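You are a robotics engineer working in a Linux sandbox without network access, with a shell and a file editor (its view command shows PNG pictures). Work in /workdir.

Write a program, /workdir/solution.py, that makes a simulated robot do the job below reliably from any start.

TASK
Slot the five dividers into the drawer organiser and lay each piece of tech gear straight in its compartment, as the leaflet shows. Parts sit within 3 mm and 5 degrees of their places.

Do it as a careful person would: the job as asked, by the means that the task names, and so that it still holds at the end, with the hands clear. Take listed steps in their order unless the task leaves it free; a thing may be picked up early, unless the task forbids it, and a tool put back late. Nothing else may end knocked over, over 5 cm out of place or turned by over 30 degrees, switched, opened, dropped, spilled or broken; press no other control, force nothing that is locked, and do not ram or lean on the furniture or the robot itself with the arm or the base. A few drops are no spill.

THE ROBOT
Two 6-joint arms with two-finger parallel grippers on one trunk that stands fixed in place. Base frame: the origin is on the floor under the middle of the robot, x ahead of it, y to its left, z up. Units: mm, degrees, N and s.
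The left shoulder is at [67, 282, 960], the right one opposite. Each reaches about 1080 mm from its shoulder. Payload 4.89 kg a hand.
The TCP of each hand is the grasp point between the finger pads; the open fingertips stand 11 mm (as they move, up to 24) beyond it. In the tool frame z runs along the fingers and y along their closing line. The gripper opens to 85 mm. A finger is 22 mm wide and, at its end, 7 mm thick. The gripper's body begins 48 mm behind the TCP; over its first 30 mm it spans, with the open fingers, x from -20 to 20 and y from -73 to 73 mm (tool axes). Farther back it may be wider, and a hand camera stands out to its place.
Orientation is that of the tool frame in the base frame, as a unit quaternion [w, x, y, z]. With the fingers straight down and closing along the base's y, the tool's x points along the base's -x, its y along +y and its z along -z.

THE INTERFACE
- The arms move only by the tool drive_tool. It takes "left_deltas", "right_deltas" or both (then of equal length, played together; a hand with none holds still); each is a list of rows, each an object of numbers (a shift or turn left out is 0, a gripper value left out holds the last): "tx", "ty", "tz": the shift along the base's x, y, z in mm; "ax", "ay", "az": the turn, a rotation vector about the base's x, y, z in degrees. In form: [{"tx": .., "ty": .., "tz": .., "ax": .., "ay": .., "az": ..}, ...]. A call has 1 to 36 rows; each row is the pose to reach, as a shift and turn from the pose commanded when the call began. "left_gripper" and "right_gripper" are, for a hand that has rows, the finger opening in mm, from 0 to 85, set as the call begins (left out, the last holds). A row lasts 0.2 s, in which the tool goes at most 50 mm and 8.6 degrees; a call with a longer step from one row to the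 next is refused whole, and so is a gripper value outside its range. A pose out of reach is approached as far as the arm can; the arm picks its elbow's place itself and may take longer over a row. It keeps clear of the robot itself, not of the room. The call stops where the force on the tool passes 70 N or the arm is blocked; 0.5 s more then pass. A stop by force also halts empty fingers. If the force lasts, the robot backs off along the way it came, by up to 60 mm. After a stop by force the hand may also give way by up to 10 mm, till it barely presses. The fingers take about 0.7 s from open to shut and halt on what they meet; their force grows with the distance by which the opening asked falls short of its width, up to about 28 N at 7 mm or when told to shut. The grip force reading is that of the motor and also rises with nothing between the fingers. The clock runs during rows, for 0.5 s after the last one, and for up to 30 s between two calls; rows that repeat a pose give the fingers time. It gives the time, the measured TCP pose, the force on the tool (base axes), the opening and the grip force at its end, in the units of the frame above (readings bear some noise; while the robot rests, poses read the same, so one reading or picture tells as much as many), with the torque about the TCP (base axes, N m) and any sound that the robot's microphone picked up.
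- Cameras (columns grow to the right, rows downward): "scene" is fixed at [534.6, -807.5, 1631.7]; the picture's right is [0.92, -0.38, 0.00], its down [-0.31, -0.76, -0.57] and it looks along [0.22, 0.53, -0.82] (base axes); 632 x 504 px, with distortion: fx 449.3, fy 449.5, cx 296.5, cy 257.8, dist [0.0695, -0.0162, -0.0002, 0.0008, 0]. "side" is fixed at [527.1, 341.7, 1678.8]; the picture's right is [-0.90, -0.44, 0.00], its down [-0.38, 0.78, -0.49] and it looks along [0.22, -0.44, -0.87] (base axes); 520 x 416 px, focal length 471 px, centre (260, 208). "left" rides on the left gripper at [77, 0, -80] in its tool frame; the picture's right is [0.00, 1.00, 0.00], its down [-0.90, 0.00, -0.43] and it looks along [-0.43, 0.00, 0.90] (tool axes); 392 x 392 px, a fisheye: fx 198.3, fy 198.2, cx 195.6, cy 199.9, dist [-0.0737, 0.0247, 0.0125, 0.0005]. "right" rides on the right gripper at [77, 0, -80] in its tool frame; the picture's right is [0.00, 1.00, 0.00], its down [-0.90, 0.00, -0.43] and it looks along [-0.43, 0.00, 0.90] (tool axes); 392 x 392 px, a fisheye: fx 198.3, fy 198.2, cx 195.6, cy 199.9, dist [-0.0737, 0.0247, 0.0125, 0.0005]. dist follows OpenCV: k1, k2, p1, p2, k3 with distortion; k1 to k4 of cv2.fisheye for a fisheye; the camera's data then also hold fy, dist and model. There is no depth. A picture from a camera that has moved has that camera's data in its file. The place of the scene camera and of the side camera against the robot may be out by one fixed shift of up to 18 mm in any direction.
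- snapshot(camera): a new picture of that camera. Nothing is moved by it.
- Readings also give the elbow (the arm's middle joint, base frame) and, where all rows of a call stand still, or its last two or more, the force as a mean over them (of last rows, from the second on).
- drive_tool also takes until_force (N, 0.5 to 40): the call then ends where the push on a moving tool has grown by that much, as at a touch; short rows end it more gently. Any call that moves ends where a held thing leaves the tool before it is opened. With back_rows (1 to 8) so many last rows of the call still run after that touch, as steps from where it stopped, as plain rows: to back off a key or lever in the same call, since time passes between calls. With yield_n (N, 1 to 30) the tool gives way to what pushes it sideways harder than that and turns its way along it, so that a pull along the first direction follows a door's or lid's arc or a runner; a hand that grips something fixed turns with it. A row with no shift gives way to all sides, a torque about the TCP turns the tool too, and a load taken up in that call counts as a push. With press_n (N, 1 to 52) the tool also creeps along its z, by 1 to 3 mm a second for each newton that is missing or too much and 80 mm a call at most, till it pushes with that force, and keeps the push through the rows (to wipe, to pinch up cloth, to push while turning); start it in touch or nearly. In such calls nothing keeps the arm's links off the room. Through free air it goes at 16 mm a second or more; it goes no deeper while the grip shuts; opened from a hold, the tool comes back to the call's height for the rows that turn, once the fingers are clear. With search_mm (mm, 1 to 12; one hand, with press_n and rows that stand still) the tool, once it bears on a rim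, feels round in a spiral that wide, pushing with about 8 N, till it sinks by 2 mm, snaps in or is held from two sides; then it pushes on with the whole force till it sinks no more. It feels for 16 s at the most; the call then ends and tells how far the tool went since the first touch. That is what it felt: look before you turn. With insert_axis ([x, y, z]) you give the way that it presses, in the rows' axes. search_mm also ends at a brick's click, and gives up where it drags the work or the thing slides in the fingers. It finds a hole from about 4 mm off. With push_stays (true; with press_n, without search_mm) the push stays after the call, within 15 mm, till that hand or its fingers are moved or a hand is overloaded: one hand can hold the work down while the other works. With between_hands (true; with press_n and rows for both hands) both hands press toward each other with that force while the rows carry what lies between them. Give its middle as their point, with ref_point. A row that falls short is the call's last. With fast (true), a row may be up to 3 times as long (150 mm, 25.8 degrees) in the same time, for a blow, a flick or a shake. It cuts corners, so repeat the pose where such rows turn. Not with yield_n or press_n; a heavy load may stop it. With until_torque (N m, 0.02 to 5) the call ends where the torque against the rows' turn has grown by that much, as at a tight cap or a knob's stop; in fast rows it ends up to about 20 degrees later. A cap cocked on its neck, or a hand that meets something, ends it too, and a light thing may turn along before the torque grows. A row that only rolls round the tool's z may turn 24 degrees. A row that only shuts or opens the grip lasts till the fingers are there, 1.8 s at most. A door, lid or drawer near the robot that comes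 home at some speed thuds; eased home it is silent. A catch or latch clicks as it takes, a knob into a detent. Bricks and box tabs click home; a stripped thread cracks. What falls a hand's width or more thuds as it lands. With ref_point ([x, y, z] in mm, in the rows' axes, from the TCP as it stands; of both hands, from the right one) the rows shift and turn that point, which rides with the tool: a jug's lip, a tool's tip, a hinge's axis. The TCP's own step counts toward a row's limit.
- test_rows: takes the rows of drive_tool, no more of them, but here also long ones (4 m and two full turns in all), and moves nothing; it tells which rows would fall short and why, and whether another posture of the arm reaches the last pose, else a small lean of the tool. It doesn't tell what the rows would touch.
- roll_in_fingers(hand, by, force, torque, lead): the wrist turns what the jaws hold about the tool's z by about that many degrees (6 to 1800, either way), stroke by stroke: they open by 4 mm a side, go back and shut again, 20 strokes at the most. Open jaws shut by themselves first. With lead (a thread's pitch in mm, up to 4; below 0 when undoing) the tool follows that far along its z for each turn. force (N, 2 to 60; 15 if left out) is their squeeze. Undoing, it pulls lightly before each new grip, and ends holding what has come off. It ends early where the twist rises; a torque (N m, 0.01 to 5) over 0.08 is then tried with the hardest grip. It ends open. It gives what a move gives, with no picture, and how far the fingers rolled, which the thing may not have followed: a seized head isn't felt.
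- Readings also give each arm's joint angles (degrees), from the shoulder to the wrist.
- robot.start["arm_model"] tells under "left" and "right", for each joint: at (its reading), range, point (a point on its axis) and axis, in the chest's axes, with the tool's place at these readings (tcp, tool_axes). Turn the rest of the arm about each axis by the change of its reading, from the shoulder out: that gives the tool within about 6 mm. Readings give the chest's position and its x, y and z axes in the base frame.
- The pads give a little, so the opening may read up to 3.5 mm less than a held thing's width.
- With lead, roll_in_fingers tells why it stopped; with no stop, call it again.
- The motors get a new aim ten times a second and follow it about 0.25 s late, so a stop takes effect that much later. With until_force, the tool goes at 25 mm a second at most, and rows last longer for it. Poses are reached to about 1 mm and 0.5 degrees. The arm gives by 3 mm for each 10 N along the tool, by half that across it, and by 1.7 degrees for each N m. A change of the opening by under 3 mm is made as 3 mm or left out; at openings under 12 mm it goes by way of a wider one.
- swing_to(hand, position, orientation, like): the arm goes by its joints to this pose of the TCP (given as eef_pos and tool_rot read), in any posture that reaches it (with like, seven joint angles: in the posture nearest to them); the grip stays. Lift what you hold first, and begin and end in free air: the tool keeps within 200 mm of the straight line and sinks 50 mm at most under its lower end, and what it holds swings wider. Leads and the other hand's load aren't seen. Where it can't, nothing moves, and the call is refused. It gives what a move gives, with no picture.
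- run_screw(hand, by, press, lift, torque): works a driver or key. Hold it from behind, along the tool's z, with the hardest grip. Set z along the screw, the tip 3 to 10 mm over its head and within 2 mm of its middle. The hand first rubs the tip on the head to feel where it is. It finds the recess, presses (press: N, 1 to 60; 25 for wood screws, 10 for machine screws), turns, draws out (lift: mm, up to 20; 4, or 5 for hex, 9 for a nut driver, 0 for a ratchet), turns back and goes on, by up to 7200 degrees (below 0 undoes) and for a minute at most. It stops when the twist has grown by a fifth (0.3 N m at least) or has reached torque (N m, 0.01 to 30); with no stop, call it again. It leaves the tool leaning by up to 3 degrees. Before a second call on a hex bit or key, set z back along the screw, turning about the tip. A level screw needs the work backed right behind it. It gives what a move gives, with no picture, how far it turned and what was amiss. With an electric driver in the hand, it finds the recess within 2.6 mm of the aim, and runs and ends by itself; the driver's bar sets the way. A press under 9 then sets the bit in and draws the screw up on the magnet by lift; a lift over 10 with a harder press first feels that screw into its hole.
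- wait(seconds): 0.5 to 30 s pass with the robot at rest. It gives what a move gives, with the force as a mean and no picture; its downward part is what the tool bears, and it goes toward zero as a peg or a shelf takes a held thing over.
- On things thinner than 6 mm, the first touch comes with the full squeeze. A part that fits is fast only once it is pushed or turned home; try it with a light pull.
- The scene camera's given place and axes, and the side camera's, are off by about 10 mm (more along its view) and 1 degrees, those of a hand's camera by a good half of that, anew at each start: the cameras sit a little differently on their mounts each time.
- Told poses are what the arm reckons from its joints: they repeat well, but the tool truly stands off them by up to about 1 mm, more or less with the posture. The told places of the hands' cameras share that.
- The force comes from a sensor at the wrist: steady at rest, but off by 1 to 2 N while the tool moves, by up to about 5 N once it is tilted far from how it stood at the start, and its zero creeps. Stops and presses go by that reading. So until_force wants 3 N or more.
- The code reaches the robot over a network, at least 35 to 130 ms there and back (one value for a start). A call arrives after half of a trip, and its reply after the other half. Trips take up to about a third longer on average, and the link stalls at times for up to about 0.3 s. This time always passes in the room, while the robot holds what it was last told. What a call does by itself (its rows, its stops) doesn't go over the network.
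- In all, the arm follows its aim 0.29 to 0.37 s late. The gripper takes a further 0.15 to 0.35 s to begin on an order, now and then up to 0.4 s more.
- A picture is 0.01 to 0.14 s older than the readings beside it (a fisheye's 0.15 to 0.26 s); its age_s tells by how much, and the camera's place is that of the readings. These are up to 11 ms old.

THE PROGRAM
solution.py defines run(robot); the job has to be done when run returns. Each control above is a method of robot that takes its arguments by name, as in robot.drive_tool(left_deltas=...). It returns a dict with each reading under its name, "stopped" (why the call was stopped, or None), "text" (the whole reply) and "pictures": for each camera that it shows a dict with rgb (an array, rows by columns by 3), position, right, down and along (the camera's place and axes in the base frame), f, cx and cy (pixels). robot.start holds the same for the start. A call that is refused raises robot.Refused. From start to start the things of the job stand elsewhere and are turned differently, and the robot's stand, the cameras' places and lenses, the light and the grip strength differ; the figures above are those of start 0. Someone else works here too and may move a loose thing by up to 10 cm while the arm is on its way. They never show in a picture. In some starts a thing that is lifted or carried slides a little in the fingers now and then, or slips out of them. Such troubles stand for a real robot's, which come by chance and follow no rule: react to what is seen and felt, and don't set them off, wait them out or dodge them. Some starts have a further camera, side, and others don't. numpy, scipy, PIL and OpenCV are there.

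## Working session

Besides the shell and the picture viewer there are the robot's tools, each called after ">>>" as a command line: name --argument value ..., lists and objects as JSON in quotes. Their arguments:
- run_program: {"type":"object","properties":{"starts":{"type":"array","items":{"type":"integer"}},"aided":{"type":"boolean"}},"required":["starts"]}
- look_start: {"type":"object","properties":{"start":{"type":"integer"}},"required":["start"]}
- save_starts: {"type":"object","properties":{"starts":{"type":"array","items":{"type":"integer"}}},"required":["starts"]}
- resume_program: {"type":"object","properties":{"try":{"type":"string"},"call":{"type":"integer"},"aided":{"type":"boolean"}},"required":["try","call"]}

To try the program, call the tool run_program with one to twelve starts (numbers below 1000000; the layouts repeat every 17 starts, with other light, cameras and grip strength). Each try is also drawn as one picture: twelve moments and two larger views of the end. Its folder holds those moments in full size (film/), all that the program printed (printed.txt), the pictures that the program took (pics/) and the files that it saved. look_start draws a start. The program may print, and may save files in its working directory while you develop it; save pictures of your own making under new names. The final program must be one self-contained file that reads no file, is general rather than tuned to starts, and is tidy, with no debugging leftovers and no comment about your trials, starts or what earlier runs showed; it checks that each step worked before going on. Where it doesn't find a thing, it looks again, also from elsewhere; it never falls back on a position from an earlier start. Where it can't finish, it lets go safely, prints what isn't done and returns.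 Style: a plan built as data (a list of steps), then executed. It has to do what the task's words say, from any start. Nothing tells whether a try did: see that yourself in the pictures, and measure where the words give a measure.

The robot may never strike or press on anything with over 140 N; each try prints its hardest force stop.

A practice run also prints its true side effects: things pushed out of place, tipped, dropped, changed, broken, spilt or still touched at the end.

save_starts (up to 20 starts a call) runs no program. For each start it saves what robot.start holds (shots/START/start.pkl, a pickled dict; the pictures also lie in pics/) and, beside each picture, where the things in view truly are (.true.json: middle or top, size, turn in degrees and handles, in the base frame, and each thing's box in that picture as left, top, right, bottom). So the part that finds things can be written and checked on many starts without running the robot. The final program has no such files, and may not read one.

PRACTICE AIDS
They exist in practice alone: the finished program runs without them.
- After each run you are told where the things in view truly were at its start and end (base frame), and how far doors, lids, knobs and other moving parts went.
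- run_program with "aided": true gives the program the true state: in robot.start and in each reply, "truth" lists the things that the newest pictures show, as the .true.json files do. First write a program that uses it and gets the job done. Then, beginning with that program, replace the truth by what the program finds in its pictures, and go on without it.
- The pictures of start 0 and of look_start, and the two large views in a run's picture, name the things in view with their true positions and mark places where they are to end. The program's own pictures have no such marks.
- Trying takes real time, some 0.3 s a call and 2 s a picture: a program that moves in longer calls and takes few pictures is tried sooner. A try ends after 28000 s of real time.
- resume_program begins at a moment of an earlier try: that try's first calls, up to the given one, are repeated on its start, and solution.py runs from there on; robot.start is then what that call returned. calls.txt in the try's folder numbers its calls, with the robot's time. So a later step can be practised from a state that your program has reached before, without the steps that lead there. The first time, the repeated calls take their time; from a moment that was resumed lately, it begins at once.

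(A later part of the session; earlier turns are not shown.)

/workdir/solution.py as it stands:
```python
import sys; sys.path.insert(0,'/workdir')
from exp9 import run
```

```bash
cd /workdir && ls && cat final.sh dev.sh build.sh && wc -l parts/*.py
```

```text
L.sh
__pycache__
bed.py
build.sh
cam.py
chaos_off.json
collect.py
collect1.py
core.py
dev.py
dev.sh
devrun.py
drops.pkl
drops2.pkl
edg.py
ev.py
exp1.py
exp2.py
exp3.py
exp4.py
exp5.py
exp7.py
exp8.py
exp9.py
faces.pkl
final.sh
fitdim.py
fitshape.py
grip.py
hunt_dev.py
leaf.py
leaf2.py
meas.py
mont.py
o1.txt
o2.txt
obst.py
off.py
old
parts
pics
rs.py
runs
shots
solution.py
start0
sub.py
t1.py
t10.py
t11.py
t12.py
t13.py
t14.py
t15.py
t16.py
t17.py
t18.py
t2.py
t20.py
t21.py
t22.py
t23.py
t24.py
t25.py
t26.py
t27.py
t28.py
t29.py
t3.py
t30.py
t31.py
t32.py
t33.py
t34.py
t35.py
t36.py
t4.py
t5.py
t6.py
t7.py
t8.py
t9.py
tr.py
v
v1.png
#!/bin/sh
sh build.sh
grep -v -E '^\s*(LOG|TAG|NOTE)\(' core.py > solution.py
python -c "import ast,sys; s=open('solution.py').read(); ast.parse(s); assert not any(w in s for w in ('LOG','TAG(','NOTE(','ERR(','MISS(')); print(len(s.splitlines()),'lines')"
python -m pyflakes solution.py 2>/dev/null
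#!/bin/sh
sh build.sh
printf "import sys; sys.path.insert(0,'/workdir')\nfrom ${1:-devrun} import run\n" > solution.py
cat parts/[a-z]_*.py > core.py
  246 parts/a_geometry.py
  207 parts/b_vision.py
  160 parts/c_things.py
  138 parts/d_arm.py
  114 parts/e_finding.py
  138 parts/e_hunting.py
  173 parts/f_grasps.py
  260 parts/g_job.py
  324 parts/h_job.py
 1760 total
```

```bash
cd /workdir && cat parts/a_geometry.py parts/b_vision.py
```

```text
"""Slots five dividers into a drawer organiser and lays twelve pieces of gear in it.

Every thing is found by fitting the edges of its known shape to pictures from the hand
cameras, which are first calibrated on the organiser's rim. Units: mm, degrees, N.
"""
import itertools
from contextlib import suppress
from dataclasses import dataclass, replace
from functools import cached_property, lru_cache

import cv2
import numpy as np
from scipy.optimize import least_squares
from scipy.spatial import ConvexHull
from scipy.spatial.transform import Rotation

TABLE = 740.0
UP = np.array([0.0, 0.0, 1.0])
CUBE_TURNS = Rotation.create_group("O").as_matrix().round()


class Trouble(Exception):
    """A step can't be finished."""


class Setback(Trouble):
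    """An attempt has failed, but another may work."""


class Moved(Setback):
    """A thing seems to have left its place while the hand came."""


# ---------------------------------------------------------------- frames and shapes

def turn(x=0.0, y=0.0, z=0.0):
    """The rotation matrix of a rotation vector in degrees."""
    return cv2.Rodrigues(np.radians(np.array([x, y, z], float)))[0]


def rotvec(matrix):
    return Rotation.from_matrix(matrix).as_rotvec(degrees=True)


def wrap(angle, period=360.0):
    return (angle + period / 2) % period - period / 2


def unit(vectors):
    return vectors / (np.linalg.norm(vectors, axis=-1, keepdims=True) + 1e-12)


class Frame:
    """A rigid pose. Calling it carries points from its own axes into the outer ones."""

    def __init__(self, p=(0, 0, 0), R=np.eye(3)):
        self.p = np.array(p, float)
        self.R = R

    def __call__(self, points):
        return np.asarray(points, float) @ self.R.T + self.p

    def __matmul__(self, inner):
        return Frame(self(inner.p), self.R @ inner.R)

    def inverse(self):
        return Frame(-self.p @ self.R, self.R.T)

    def shifted(self, shift):
        return Frame(self.p + shift, self.R)

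    def at_height(self, z):
        return Frame([*self.p[:2], z], self.R)

    @property
    def yaw(self):
        return np.degrees(np.arctan2(self.R[1, 0], self.R[0, 0]))


def flat(x, y, yaw=0.0, z=0.0):
    return Frame([x, y, z], turn(z=yaw))


def nudge(six):
    return Frame(six[:3], turn(*six[3:]))


def about(point, motion):
    """The motion with its turn made round the point."""
    return Frame(point) @ motion @ Frame(-point)


def halfway(first, second):
    """The pose between two flat ones."""
    between = first.inverse() @ second
    return first @ flat(*between.p[:2] / 2, between.yaw / 2)


def offset(pose, goal, period=360):
    """How far (mm) and by how much turned (degrees) a pose lies from a goal, seen from above."""
    between = goal.inverse() @ pose
    return np.hypot(*between.p[:2]), abs(wrap(between.yaw, period))


class Solid:
    """A convex body with points along its edges."""

    def __init__(self, corners, spacing=3.0):
        self.corners = np.array(corners, float)
        hull = ConvexHull(self.corners)
        self.planes = np.unique(hull.equations.round(6), axis=0)
        points, tangents, faces, lengths = [], [], [], []
        for face, (triangle, neighbours) in enumerate(zip(hull.simplices, hull.neighbors)):
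            for k, other in enumerate(neighbours):
                pair = hull.equations[[face, other]]
                if other < face or pair[0, :3] @ pair[1, :3] > 0.99999:
                    continue
                a, b = self.corners[np.delete(triangle, k)]
                length = np.linalg.norm(b - a)
                count = int(np.ceil(length / spacing))
                points += [a + (b - a) * (i + 0.5) / count for i in range(count)]
                tangents += [(b - a) / length] * count
                faces += [pair] * count
                lengths += [length / count] * count
        self.points, self.tangents = np.array(points), np.array(tangents)
        self.faces, self.lengths = np.array(faces), np.array(lengths)
        self.sharp = (self.faces[:, 0, :3] * self.faces[:, 1, :3]).sum(1) < 0.3

    def keep(self, chosen):
        """Forgets all but the chosen edge points."""
        for name in ("points", "tangents", "faces", "lengths", "sharp"):
            setattr(self, name, getattr(self, name)[chosen])

    def depth(self, points):
        """Roughly the distance from the surface, negative inside."""
        return (points @ self.planes[:, :3].T + self.planes[:, 3]).max(-1)

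    def span(self, eye, points, margin=0.0):
        """Where the rays from the eye (0) through the points (1) enter and leave the body."""
        height = self.planes[:, :3] @ eye + self.planes[:, 3] - margin
        rate = (points - eye) @ self.planes[:, :3].T
        cut = -height / np.where(np.abs(rate) < 1e-9, 1e-9, rate)
        return np.where(rate <= -1e-9, cut, 0).max(-1), np.where(rate > -1e-9, cut, 9).min(-1)

    def hides(self, eye, points, margin=0.0):
        enter, leave = self.span(eye, points, margin)
        return (enter < leave) & (enter < 1)


def box(xs, ys, zs, spacing=3.0):
    return Solid(list(itertools.product(xs, ys, zs)), spacing)


def block(length, width, height, spacing=3.0):
    """A box that stands on its frame's origin."""
    return box((-length / 2, length / 2), (-width / 2, width / 2), (0, height), spacing)


def rounded(xs, ys, zs, radius):
    """A box with rounded edges."""
    low, high = np.transpose([xs, ys, zs])
    ways = unit(np.array([w for w in itertools.product((0, 1, 2), repeat=3) if 2 in w], float))
    return Solid([np.where(side, high - radius + radius * way, low + radius - radius * way)
                  for side in itertools.product((0, 1), repeat=3) for way in ways])


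def lathe(profile, y, z):
    """A round body along x; the profile lists (x, radius)."""
    angles = np.radians(np.arange(0, 360, 15))
    return Solid([(x, y + r * np.cos(a), z + r * np.sin(a)) for x, r in profile for a in angles])


def clearance(points, obstacles):
    """The least gap, up to 15 mm, between the points and a list of (solid, frame)."""
    least = 15.0
    for solid, frame in obstacles:
        local = frame.inverse()(points)
        near = ((local > solid.corners.min(0) - least) & (local < solid.corners.max(0) + least)).all(1)
        if near.any():
            least = min(least, solid.depth(local[near]).min())
    return least


@dataclass(eq=False)
class Shape:
    """Solids that move as one. bright gives colour weights by which they outshine all that lies round them."""
    solids: list
    bright: tuple = None
    inner_edges: bool = False

    def edges(self, eye):
        """The edge points that show from the eye, their tangents, outward ways and lengths."""
        found = []
        for solid in self.solids:
            facing = solid.faces[:, :, :3] @ eye + solid.faces[:, :, 3] > 0
            keep = facing[:, 0] != facing[:, 1]
            if not self.bright:
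                keep |= facing.all(1) & solid.sharp
            points = solid.points[keep]
            shows = np.ones(len(points), bool)
            for other in self.solids:
                if other is not solid:
                    enter, leave = other.span(eye, points, 0.2)
                    shows &= (enter > leave) | (self.inner_edges & (enter > 1))
            outward = solid.faces[keep][:, :, :3].sum(1)
            found.append(np.c_[points, solid.tangents[keep], outward, solid.lengths[keep]][shows])
        found = np.vstack(found)
        return found[:, :3], found[:, 3:6], found[:, 6:9], found[:, 9]


# ---------------------------------------------------------------- the hand's own shape

DOWN = np.diag([-1.0, 1.0, -1.0])
CAMERA_IN_TOOL = Frame([77, 0, -80], np.array([[0, 1, 0], [-0.903, 0, -0.429], [-0.429, 0, 0.903]]).T)


def tool_axes(yaw, pitch=0.0, roll=0.0):
    """Fingers down, swung by pitch in the plane of the pads and by roll across it."""
    return turn(z=yaw) @ turn(x=roll) @ turn(y=-pitch) @ DOWN


def tip_length(opening):
    """How far the fingertips stand beyond the TCP."""
    return float(np.interp(opening, [0, 20, 40, 50, 60, 72, 85], [24.3, 24.1, 22.6, 21, 18.8, 15.5, 11]))


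@lru_cache(maxsize=None)
def gripper_solids(opening):
    """Fingers, links, palm, wrist and the two housings at a whole-numbered opening."""
    inner, tip, knuckle = opening / 2, tip_length(opening), 63 + opening / 8.5
    finger = [(inner + y, tip - z) for y, z in ((0, 0), (7, 0), (11.7, 5), (13.1, 10), (13.2, 38), (0, 38))]
    links = [(inner, tip - 38), (inner + 25, tip - 40), (knuckle, -62), (knuckle, -90), (min(inner, 15), -90)]
    solids = [Solid([(x, side * y, z) for x in (-half, half) for y, z in outline], spacing)
              for side in (-1, 1) for outline, half, spacing in ((finger, 11, 2.5), (links, 19, 8))]
    return solids + [box((-20, 20), (-27, 27), (-90, -48), 8), box((-58, 38), (-36, 36), (-290, -83), 15),
                     box((62, 101), (-16, 16), (-116, -82), 10)]


@lru_cache(maxsize=None)
def gripper_points(opening):
    return np.vstack([np.r_[solid.points, solid.corners] for solid in gripper_solids(opening)])


def hand_clearance(tool, opening, obstacles):
    return clearance(tool(gripper_points(round(opening))), obstacles)

# ---------------------------------------------------------------- pictures and edge fitting

def lookup(image, pixels, mode=cv2.INTER_LINEAR):
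    """The image's values at an array of (column, row) places."""
    places = np.asarray(pixels, np.float32).reshape(-1, 2)
    count = len(places)
    places = np.r_[places, np.zeros((1024 - count % 1024, 2), np.float32)].reshape(-1, 1024, 2)
    values = cv2.remap(image, places, None, mode, borderMode=cv2.BORDER_REPLICATE)
    return values.reshape(-1, *image.shape[2:])[:count].reshape(np.shape(pixels)[:-1] + image.shape[2:])


def ways(normals):
    """Which of 16 ways round the picture each normal points."""
    return (np.arctan2(normals[:, 1], normals[:, 0]) * 8 / np.pi).round().astype(int)


class View:
    """One picture from a hand's fisheye camera."""

    def __init__(self, picture, arm, tray):
        self.rgb = picture["rgb"].astype(np.float32)
        self.focal = np.array([picture["f"], picture["fy"]])
        self.centre = np.array([picture["cx"], picture["cy"]])
        self.bend = np.r_[np.array(picture["dist"])[::-1], 1]
        axes = np.array([picture["right"], picture["down"], picture["along"]]).T
        self.told = arm.bias @ Frame(picture["position"], Rotation.from_matrix(axes).as_matrix())
        self.camera, self.tool, self.opening, self.tray = self.told @ arm.mount, arm.pose, arm.opening, tray
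        self.novelty = np.ones((8, *self.rgb.shape[:2]), np.float32)
        self.kept_maps = {}

    def project(self, points):
        """The pixels of points that are given in the camera's axes."""
        radius = np.hypot(points[..., 0], points[..., 1]) + 1e-9
        angle = np.arctan2(radius, points[..., 2])
        scale = angle * np.polyval(self.bend, np.minimum(angle, 1.4) ** 2) / radius
        return self.centre + self.focal * points[..., :2] * scale[..., None]

    def pixels(self, points):
        return self.project(self.camera.inverse()(points))

    def inside(self, pixels):
        limit = np.array(self.rgb.shape[1::-1]) - 5
        return ((pixels > 4) & (pixels < limit)).all(-1) & (np.linalg.norm(pixels - self.centre, axis=-1) < 200)

    def shows(self, points, screens=()):
        """Which points lie in the picture, behind neither the gripper nor a (solid, frame) of screens."""
        shown = self.inside(self.pixels(points))
        fingers = [(solid, self.tool) for solid in gripper_solids(round(self.opening))[:5]]
        for margin, bodies in ((2.5, fingers), (1.5, screens)):
            for solid, frame in bodies:
                local = frame.inverse()
                shown &= ~solid.hides(local(self.camera.p), local(points), margin)
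        return shown

    def edges(self, shape, in_camera, screens=()):
        """The shape's visible edge points, with their pixels, outward normals and lengths in pixels."""
        points, tangents, outward, lengths = shape.edges(in_camera.inverse().p)
        pixels = self.project(in_camera(points))
        along = self.project(in_camera(points + tangents)) - pixels
        normals = unit(along)[:, ::-1] * [1, -1]
        sides = ((self.project(in_camera(points + outward)) - pixels) * normals).sum(1)
        normals *= np.where(sides < 0, -1, 1)[:, None]
        keep = self.shows((self.camera @ in_camera)(points), screens)
        return points[keep], pixels[keep], normals[keep], (lengths * np.linalg.norm(along, axis=1))[keep]

    def discount(self, known):
        """Makes the edges of a list of known (shape, frame) count for less."""
        for shape, frame in known:
            _, pixels, normals, lengths = self.edges(shape, self.camera.inverse() @ frame)
            halves = normals[:, ::-1] * [1, -1] * lengths[:, None] / 2
            lines = (np.stack([pixels - halves, pixels + halves], 1) * 4).round().astype(np.int32)
            for way, layer in enumerate(self.novelty):
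                cv2.polylines(layer, list(lines[np.abs(wrap(ways(normals) - way, 8)) < 2]), False, 0.3, 3, shift=2)

    def blank(self, solid, frame):
        """Makes all edges within a printed solid's outline count for less."""
        outline = cv2.convexHull(self.pixels(frame(solid.points)).round().astype(np.int32))
        for layer in self.novelty:
            cv2.fillConvexPoly(layer, outline, 0.5)

    def edge_maps(self, shape, slack):
        """For 16 outward ways, how clear an edge of the shape lies within slack of each pixel (0 to 1)."""
        slack = round(slack)
        if (shape.bright, slack) in self.kept_maps:
            return self.kept_maps[shape.bright, slack]
        smooth = cv2.GaussianBlur(self.rgb, (0, 0), 0.8)
        du, dv = (cv2.Sobel(smooth, cv2.CV_32F, *way, scale=1 / 8) for way in ((1, 0), (0, 1)))
        disc = cv2.getStructuringElement(cv2.MORPH_ELLIPSE, (2 * slack + 1,) * 2)
        inside = self.inside(np.stack(np.indices(du.shape[:2])[::-1], -1))
        maps = []
        for way, angle in enumerate(np.radians(np.arange(16) * 22.5)):
            c, s = np.float32([np.cos(angle), np.sin(angle)])
            sharpness = contrast(du * c + dv * s, shape) - np.linalg.norm(du * s - dv * c, axis=-1)
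            clear = np.tanh(np.maximum(sharpness, 0) / (25 if shape.bright else 14)) * inside * self.novelty[way % 8]
            maps.append(cv2.GaussianBlur(cv2.dilate(clear, disc), (0, 0), 0.5 + 0.3 * slack))
        return self.kept_maps.setdefault((shape.bright, slack), np.array(maps))

    @cached_property
    def table_colour(self):
        spots = self.tray([(x, y, 0) for x in range(-100, 300, 12) for y in range(-500, 500, 12) if abs(y) > 200])
        remoteness = np.linalg.norm(spots - self.camera.p, axis=1) + 1000 * ~self.shows(spots)
        colours = lookup(self.rgb, self.pixels(spots[np.argsort(remoteness)[:500]]))
        blueness = colours[:, 2] - colours[:, 0]
        return np.median(colours[blueness >= min(np.percentile(blueness, 75) / 2, np.median(blueness) + 20)], axis=0)

    def tints(self, pixels):
        """The pixels' colours against the table's: red less green, blue less green, and lightness."""
        red, green, blue = np.moveaxis((lookup(self.rgb, pixels) + 10) / (self.table_colour + 10), -1, 0)
        mean = (red + green + blue) / 3
        return np.stack([(red - green) / mean, (blue - green) / mean, np.log(mean) / 2], -1)


def contrast(change, shape):
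    """How much of an edge of this shape an outward change of colour is."""
    return -change @ np.float32(shape.bright) if shape.bright else np.linalg.norm(change, axis=-1)


def search(shape, views, guess, reach, step, yaws, lifts=(0,), screens=()):
    """The pose on a grid round the guess at which most of the shape's edges show."""
    xs, ys = (np.arange(-(r // step), r // step + 1) * step for r in np.broadcast_to(reach, 2))
    shifts = np.array(list(itertools.product(xs, ys, lifts))) @ guess.R.T
    scores = np.zeros((len(yaws), len(shifts)))
    for view in views:
        to_camera = view.camera.inverse()
        maps = view.edge_maps(shape, 0.6 * step * view.focal[0] / np.linalg.norm(to_camera(guess.p)))
        for score, yaw in zip(scores, yaws):
            in_camera = to_camera @ guess @ flat(0, 0, yaw)
            points, _, normals, lengths = view.edges(shape, in_camera, screens)
            thin = slice(None, None, 1 + len(points) // 100)
            pixels = view.project(in_camera(points[thin]) + (shifts @ to_camera.R.T)[:, None])
            column, row = np.clip(pixels.round().astype(int), 0, maps.shape[1] - 1).transpose(2, 0, 1)
            score += maps[ways(normals[thin]), row, column] @ lengths[thin] / (lengths[thin].sum() + 20)
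    row, column = np.unravel_index(scores.argmax(), scores.shape)
    return (guess @ flat(0, 0, yaws[row])).shifted(shifts[column])


def match_edges(view, shape, in_camera, reach, screens):
    """For each visible edge point, the sharpest edge of the picture within reach (pixels) of it."""
    points, pixels, normals, lengths = view.edges(shape, in_camera, screens)
    offsets = np.arange(-reach - 0.75, reach + 0.76, 0.25)
    sideways = np.array([-1.2, 0, 1.2])[:, None, None, None] * (normals[:, ::-1] * [1, -1])[:, None]
    places = pixels[:, None] + offsets[:, None] * normals[:, None] + sideways
    colours = lookup(view.rgb, places, cv2.INTER_CUBIC).mean(0)
    sharpness, offsets = contrast(colours[:, 4:] - colours[:, :-4], shape), offsets[2:-2]
    before, middle, after = sharpness[:, :-2], sharpness[:, 1:-1], sharpness[:, 2:]
    peaks = middle * (middle >= before) * (middle > after) * np.exp(-0.5 * (offsets[1:-1] / reach) ** 2)
    best = np.arange(len(points)), peaks.argmax(1)
    between = (before - after)[best] / np.minimum(2 * (before - 2 * middle + after)[best], -1e-6)
    found = pixels + (offsets[1:-1][best[1]] + 0.25 * np.clip(between, -0.5, 0.5))[:, None] * normals
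    trust = np.clip((middle[best] - 5) / 25, 0, 1) * (peaks[best] > 0)
    column, row = pixels.round().astype(int).T
    return points, found, normals, lengths, trust, view.novelty[ways(normals) % 8, row, column]


def align(shape, views, in_cameras, spreads, reaches=(3, 2, 1.5, 1.5), screens=(), start=0):
    """Finds the numbers x for which the shape, at in_cameras(x), lies on the edges in the views.

    spreads tells how far each number may be from 0. Bright shapes swell with the exposure, which
    is allowed for in each view. Also gives the share of the visible outline that lies on an edge,
    and that outline's length in pixels.
    """
    x, swells = np.zeros(len(spreads)) + start, np.zeros(len(views))
    for reach in reaches:
        matches = [match_edges(view, shape, pose, reach, screens) for view, pose in zip(views, in_cameras(x))]
        lengths, trust, novelty = (np.concatenate([match[k] for match in matches]) for k in (3, 4, 5))
        owners = np.repeat(np.eye(len(views)), [len(match[0]) for match in matches], axis=0) * bool(shape.bright)
        prior = np.diag(np.r_[1 / np.square(spreads, dtype=float), 1 + 0.2 * (lengths * trust) @ owners])

        def misses(numbers):
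            return np.concatenate([((view.project(pose(points)) - found) * normals).sum(1)
                                   for view, pose, (points, found, normals, *_)
                                   in zip(views, in_cameras(numbers), matches)]) + owners @ swells

        left = miss = misses(x)
        slopes = np.column_stack([*((misses(x + change) - miss) * 100 for change in np.eye(len(x)) / 100), owners])
        for _ in range(6):
            weighted = slopes.T * lengths * trust * novelty / (1 + (left / (0.3 * reach)) ** 2) ** 2
            step = -np.linalg.solve(weighted @ slopes + prior, weighted @ miss + prior @ np.r_[x, swells])
            left = miss + slopes @ step
        x, swells = x + step[:len(x)], swells + step[len(x):]
    on_edge = (np.abs(left) < 0.9) & (trust > 0.1)
    return x, lengths @ (on_edge * novelty) / (lengths.sum() + 1e-9), lengths.sum()


def settle(shape, views, guess, reaches=(3, 2, 1.5, 1.5), screens=(), spreads=(10, 10, 10)):
    """The flat pose near the guess that fits the views best, and the share of edges that it explains."""
    cameras = [view.camera.inverse() for view in views]
    x, share, length = align(shape, views, lambda x: [camera @ guess @ flat(*x) for camera in cameras],
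                             spreads, reaches, screens)
    return guess @ flat(*x), share * (length > 40)


def calibrate(shape, views, guess):
    """Finds where one hand's camera truly sits and where the shape stands, from views of all sides."""
    def in_cameras(x):
        return [(view.told @ nudge(x[:6])).inverse() @ guess @ flat(*x[6:]) for view in views]

    def misses(x):
        return np.r_[np.ravel([pose(corners) for pose in in_cameras(x)]) - np.ravel(seen), 4 * x / spreads]

    spreads, corners = np.array([8, 8, 14, 1, 1, 1, 30, 30, 5]), shape.solids[0].corners
    seen = [(view.camera.inverse() @ search(shape, [view], guess, 42, 6, (-3, 0, 3), range(-27, 28, 9)))(corners)
            for view in views]
    start = least_squares(misses, np.zeros(9), loss="soft_l1", f_scale=4).x
    x, share, _ = align(shape, views, in_cameras, spreads, (8, 6, 4, 3, 2, 1.5, 1.5), start=start)
    return nudge(x[:6]), guess @ flat(*x[6:]), share
```

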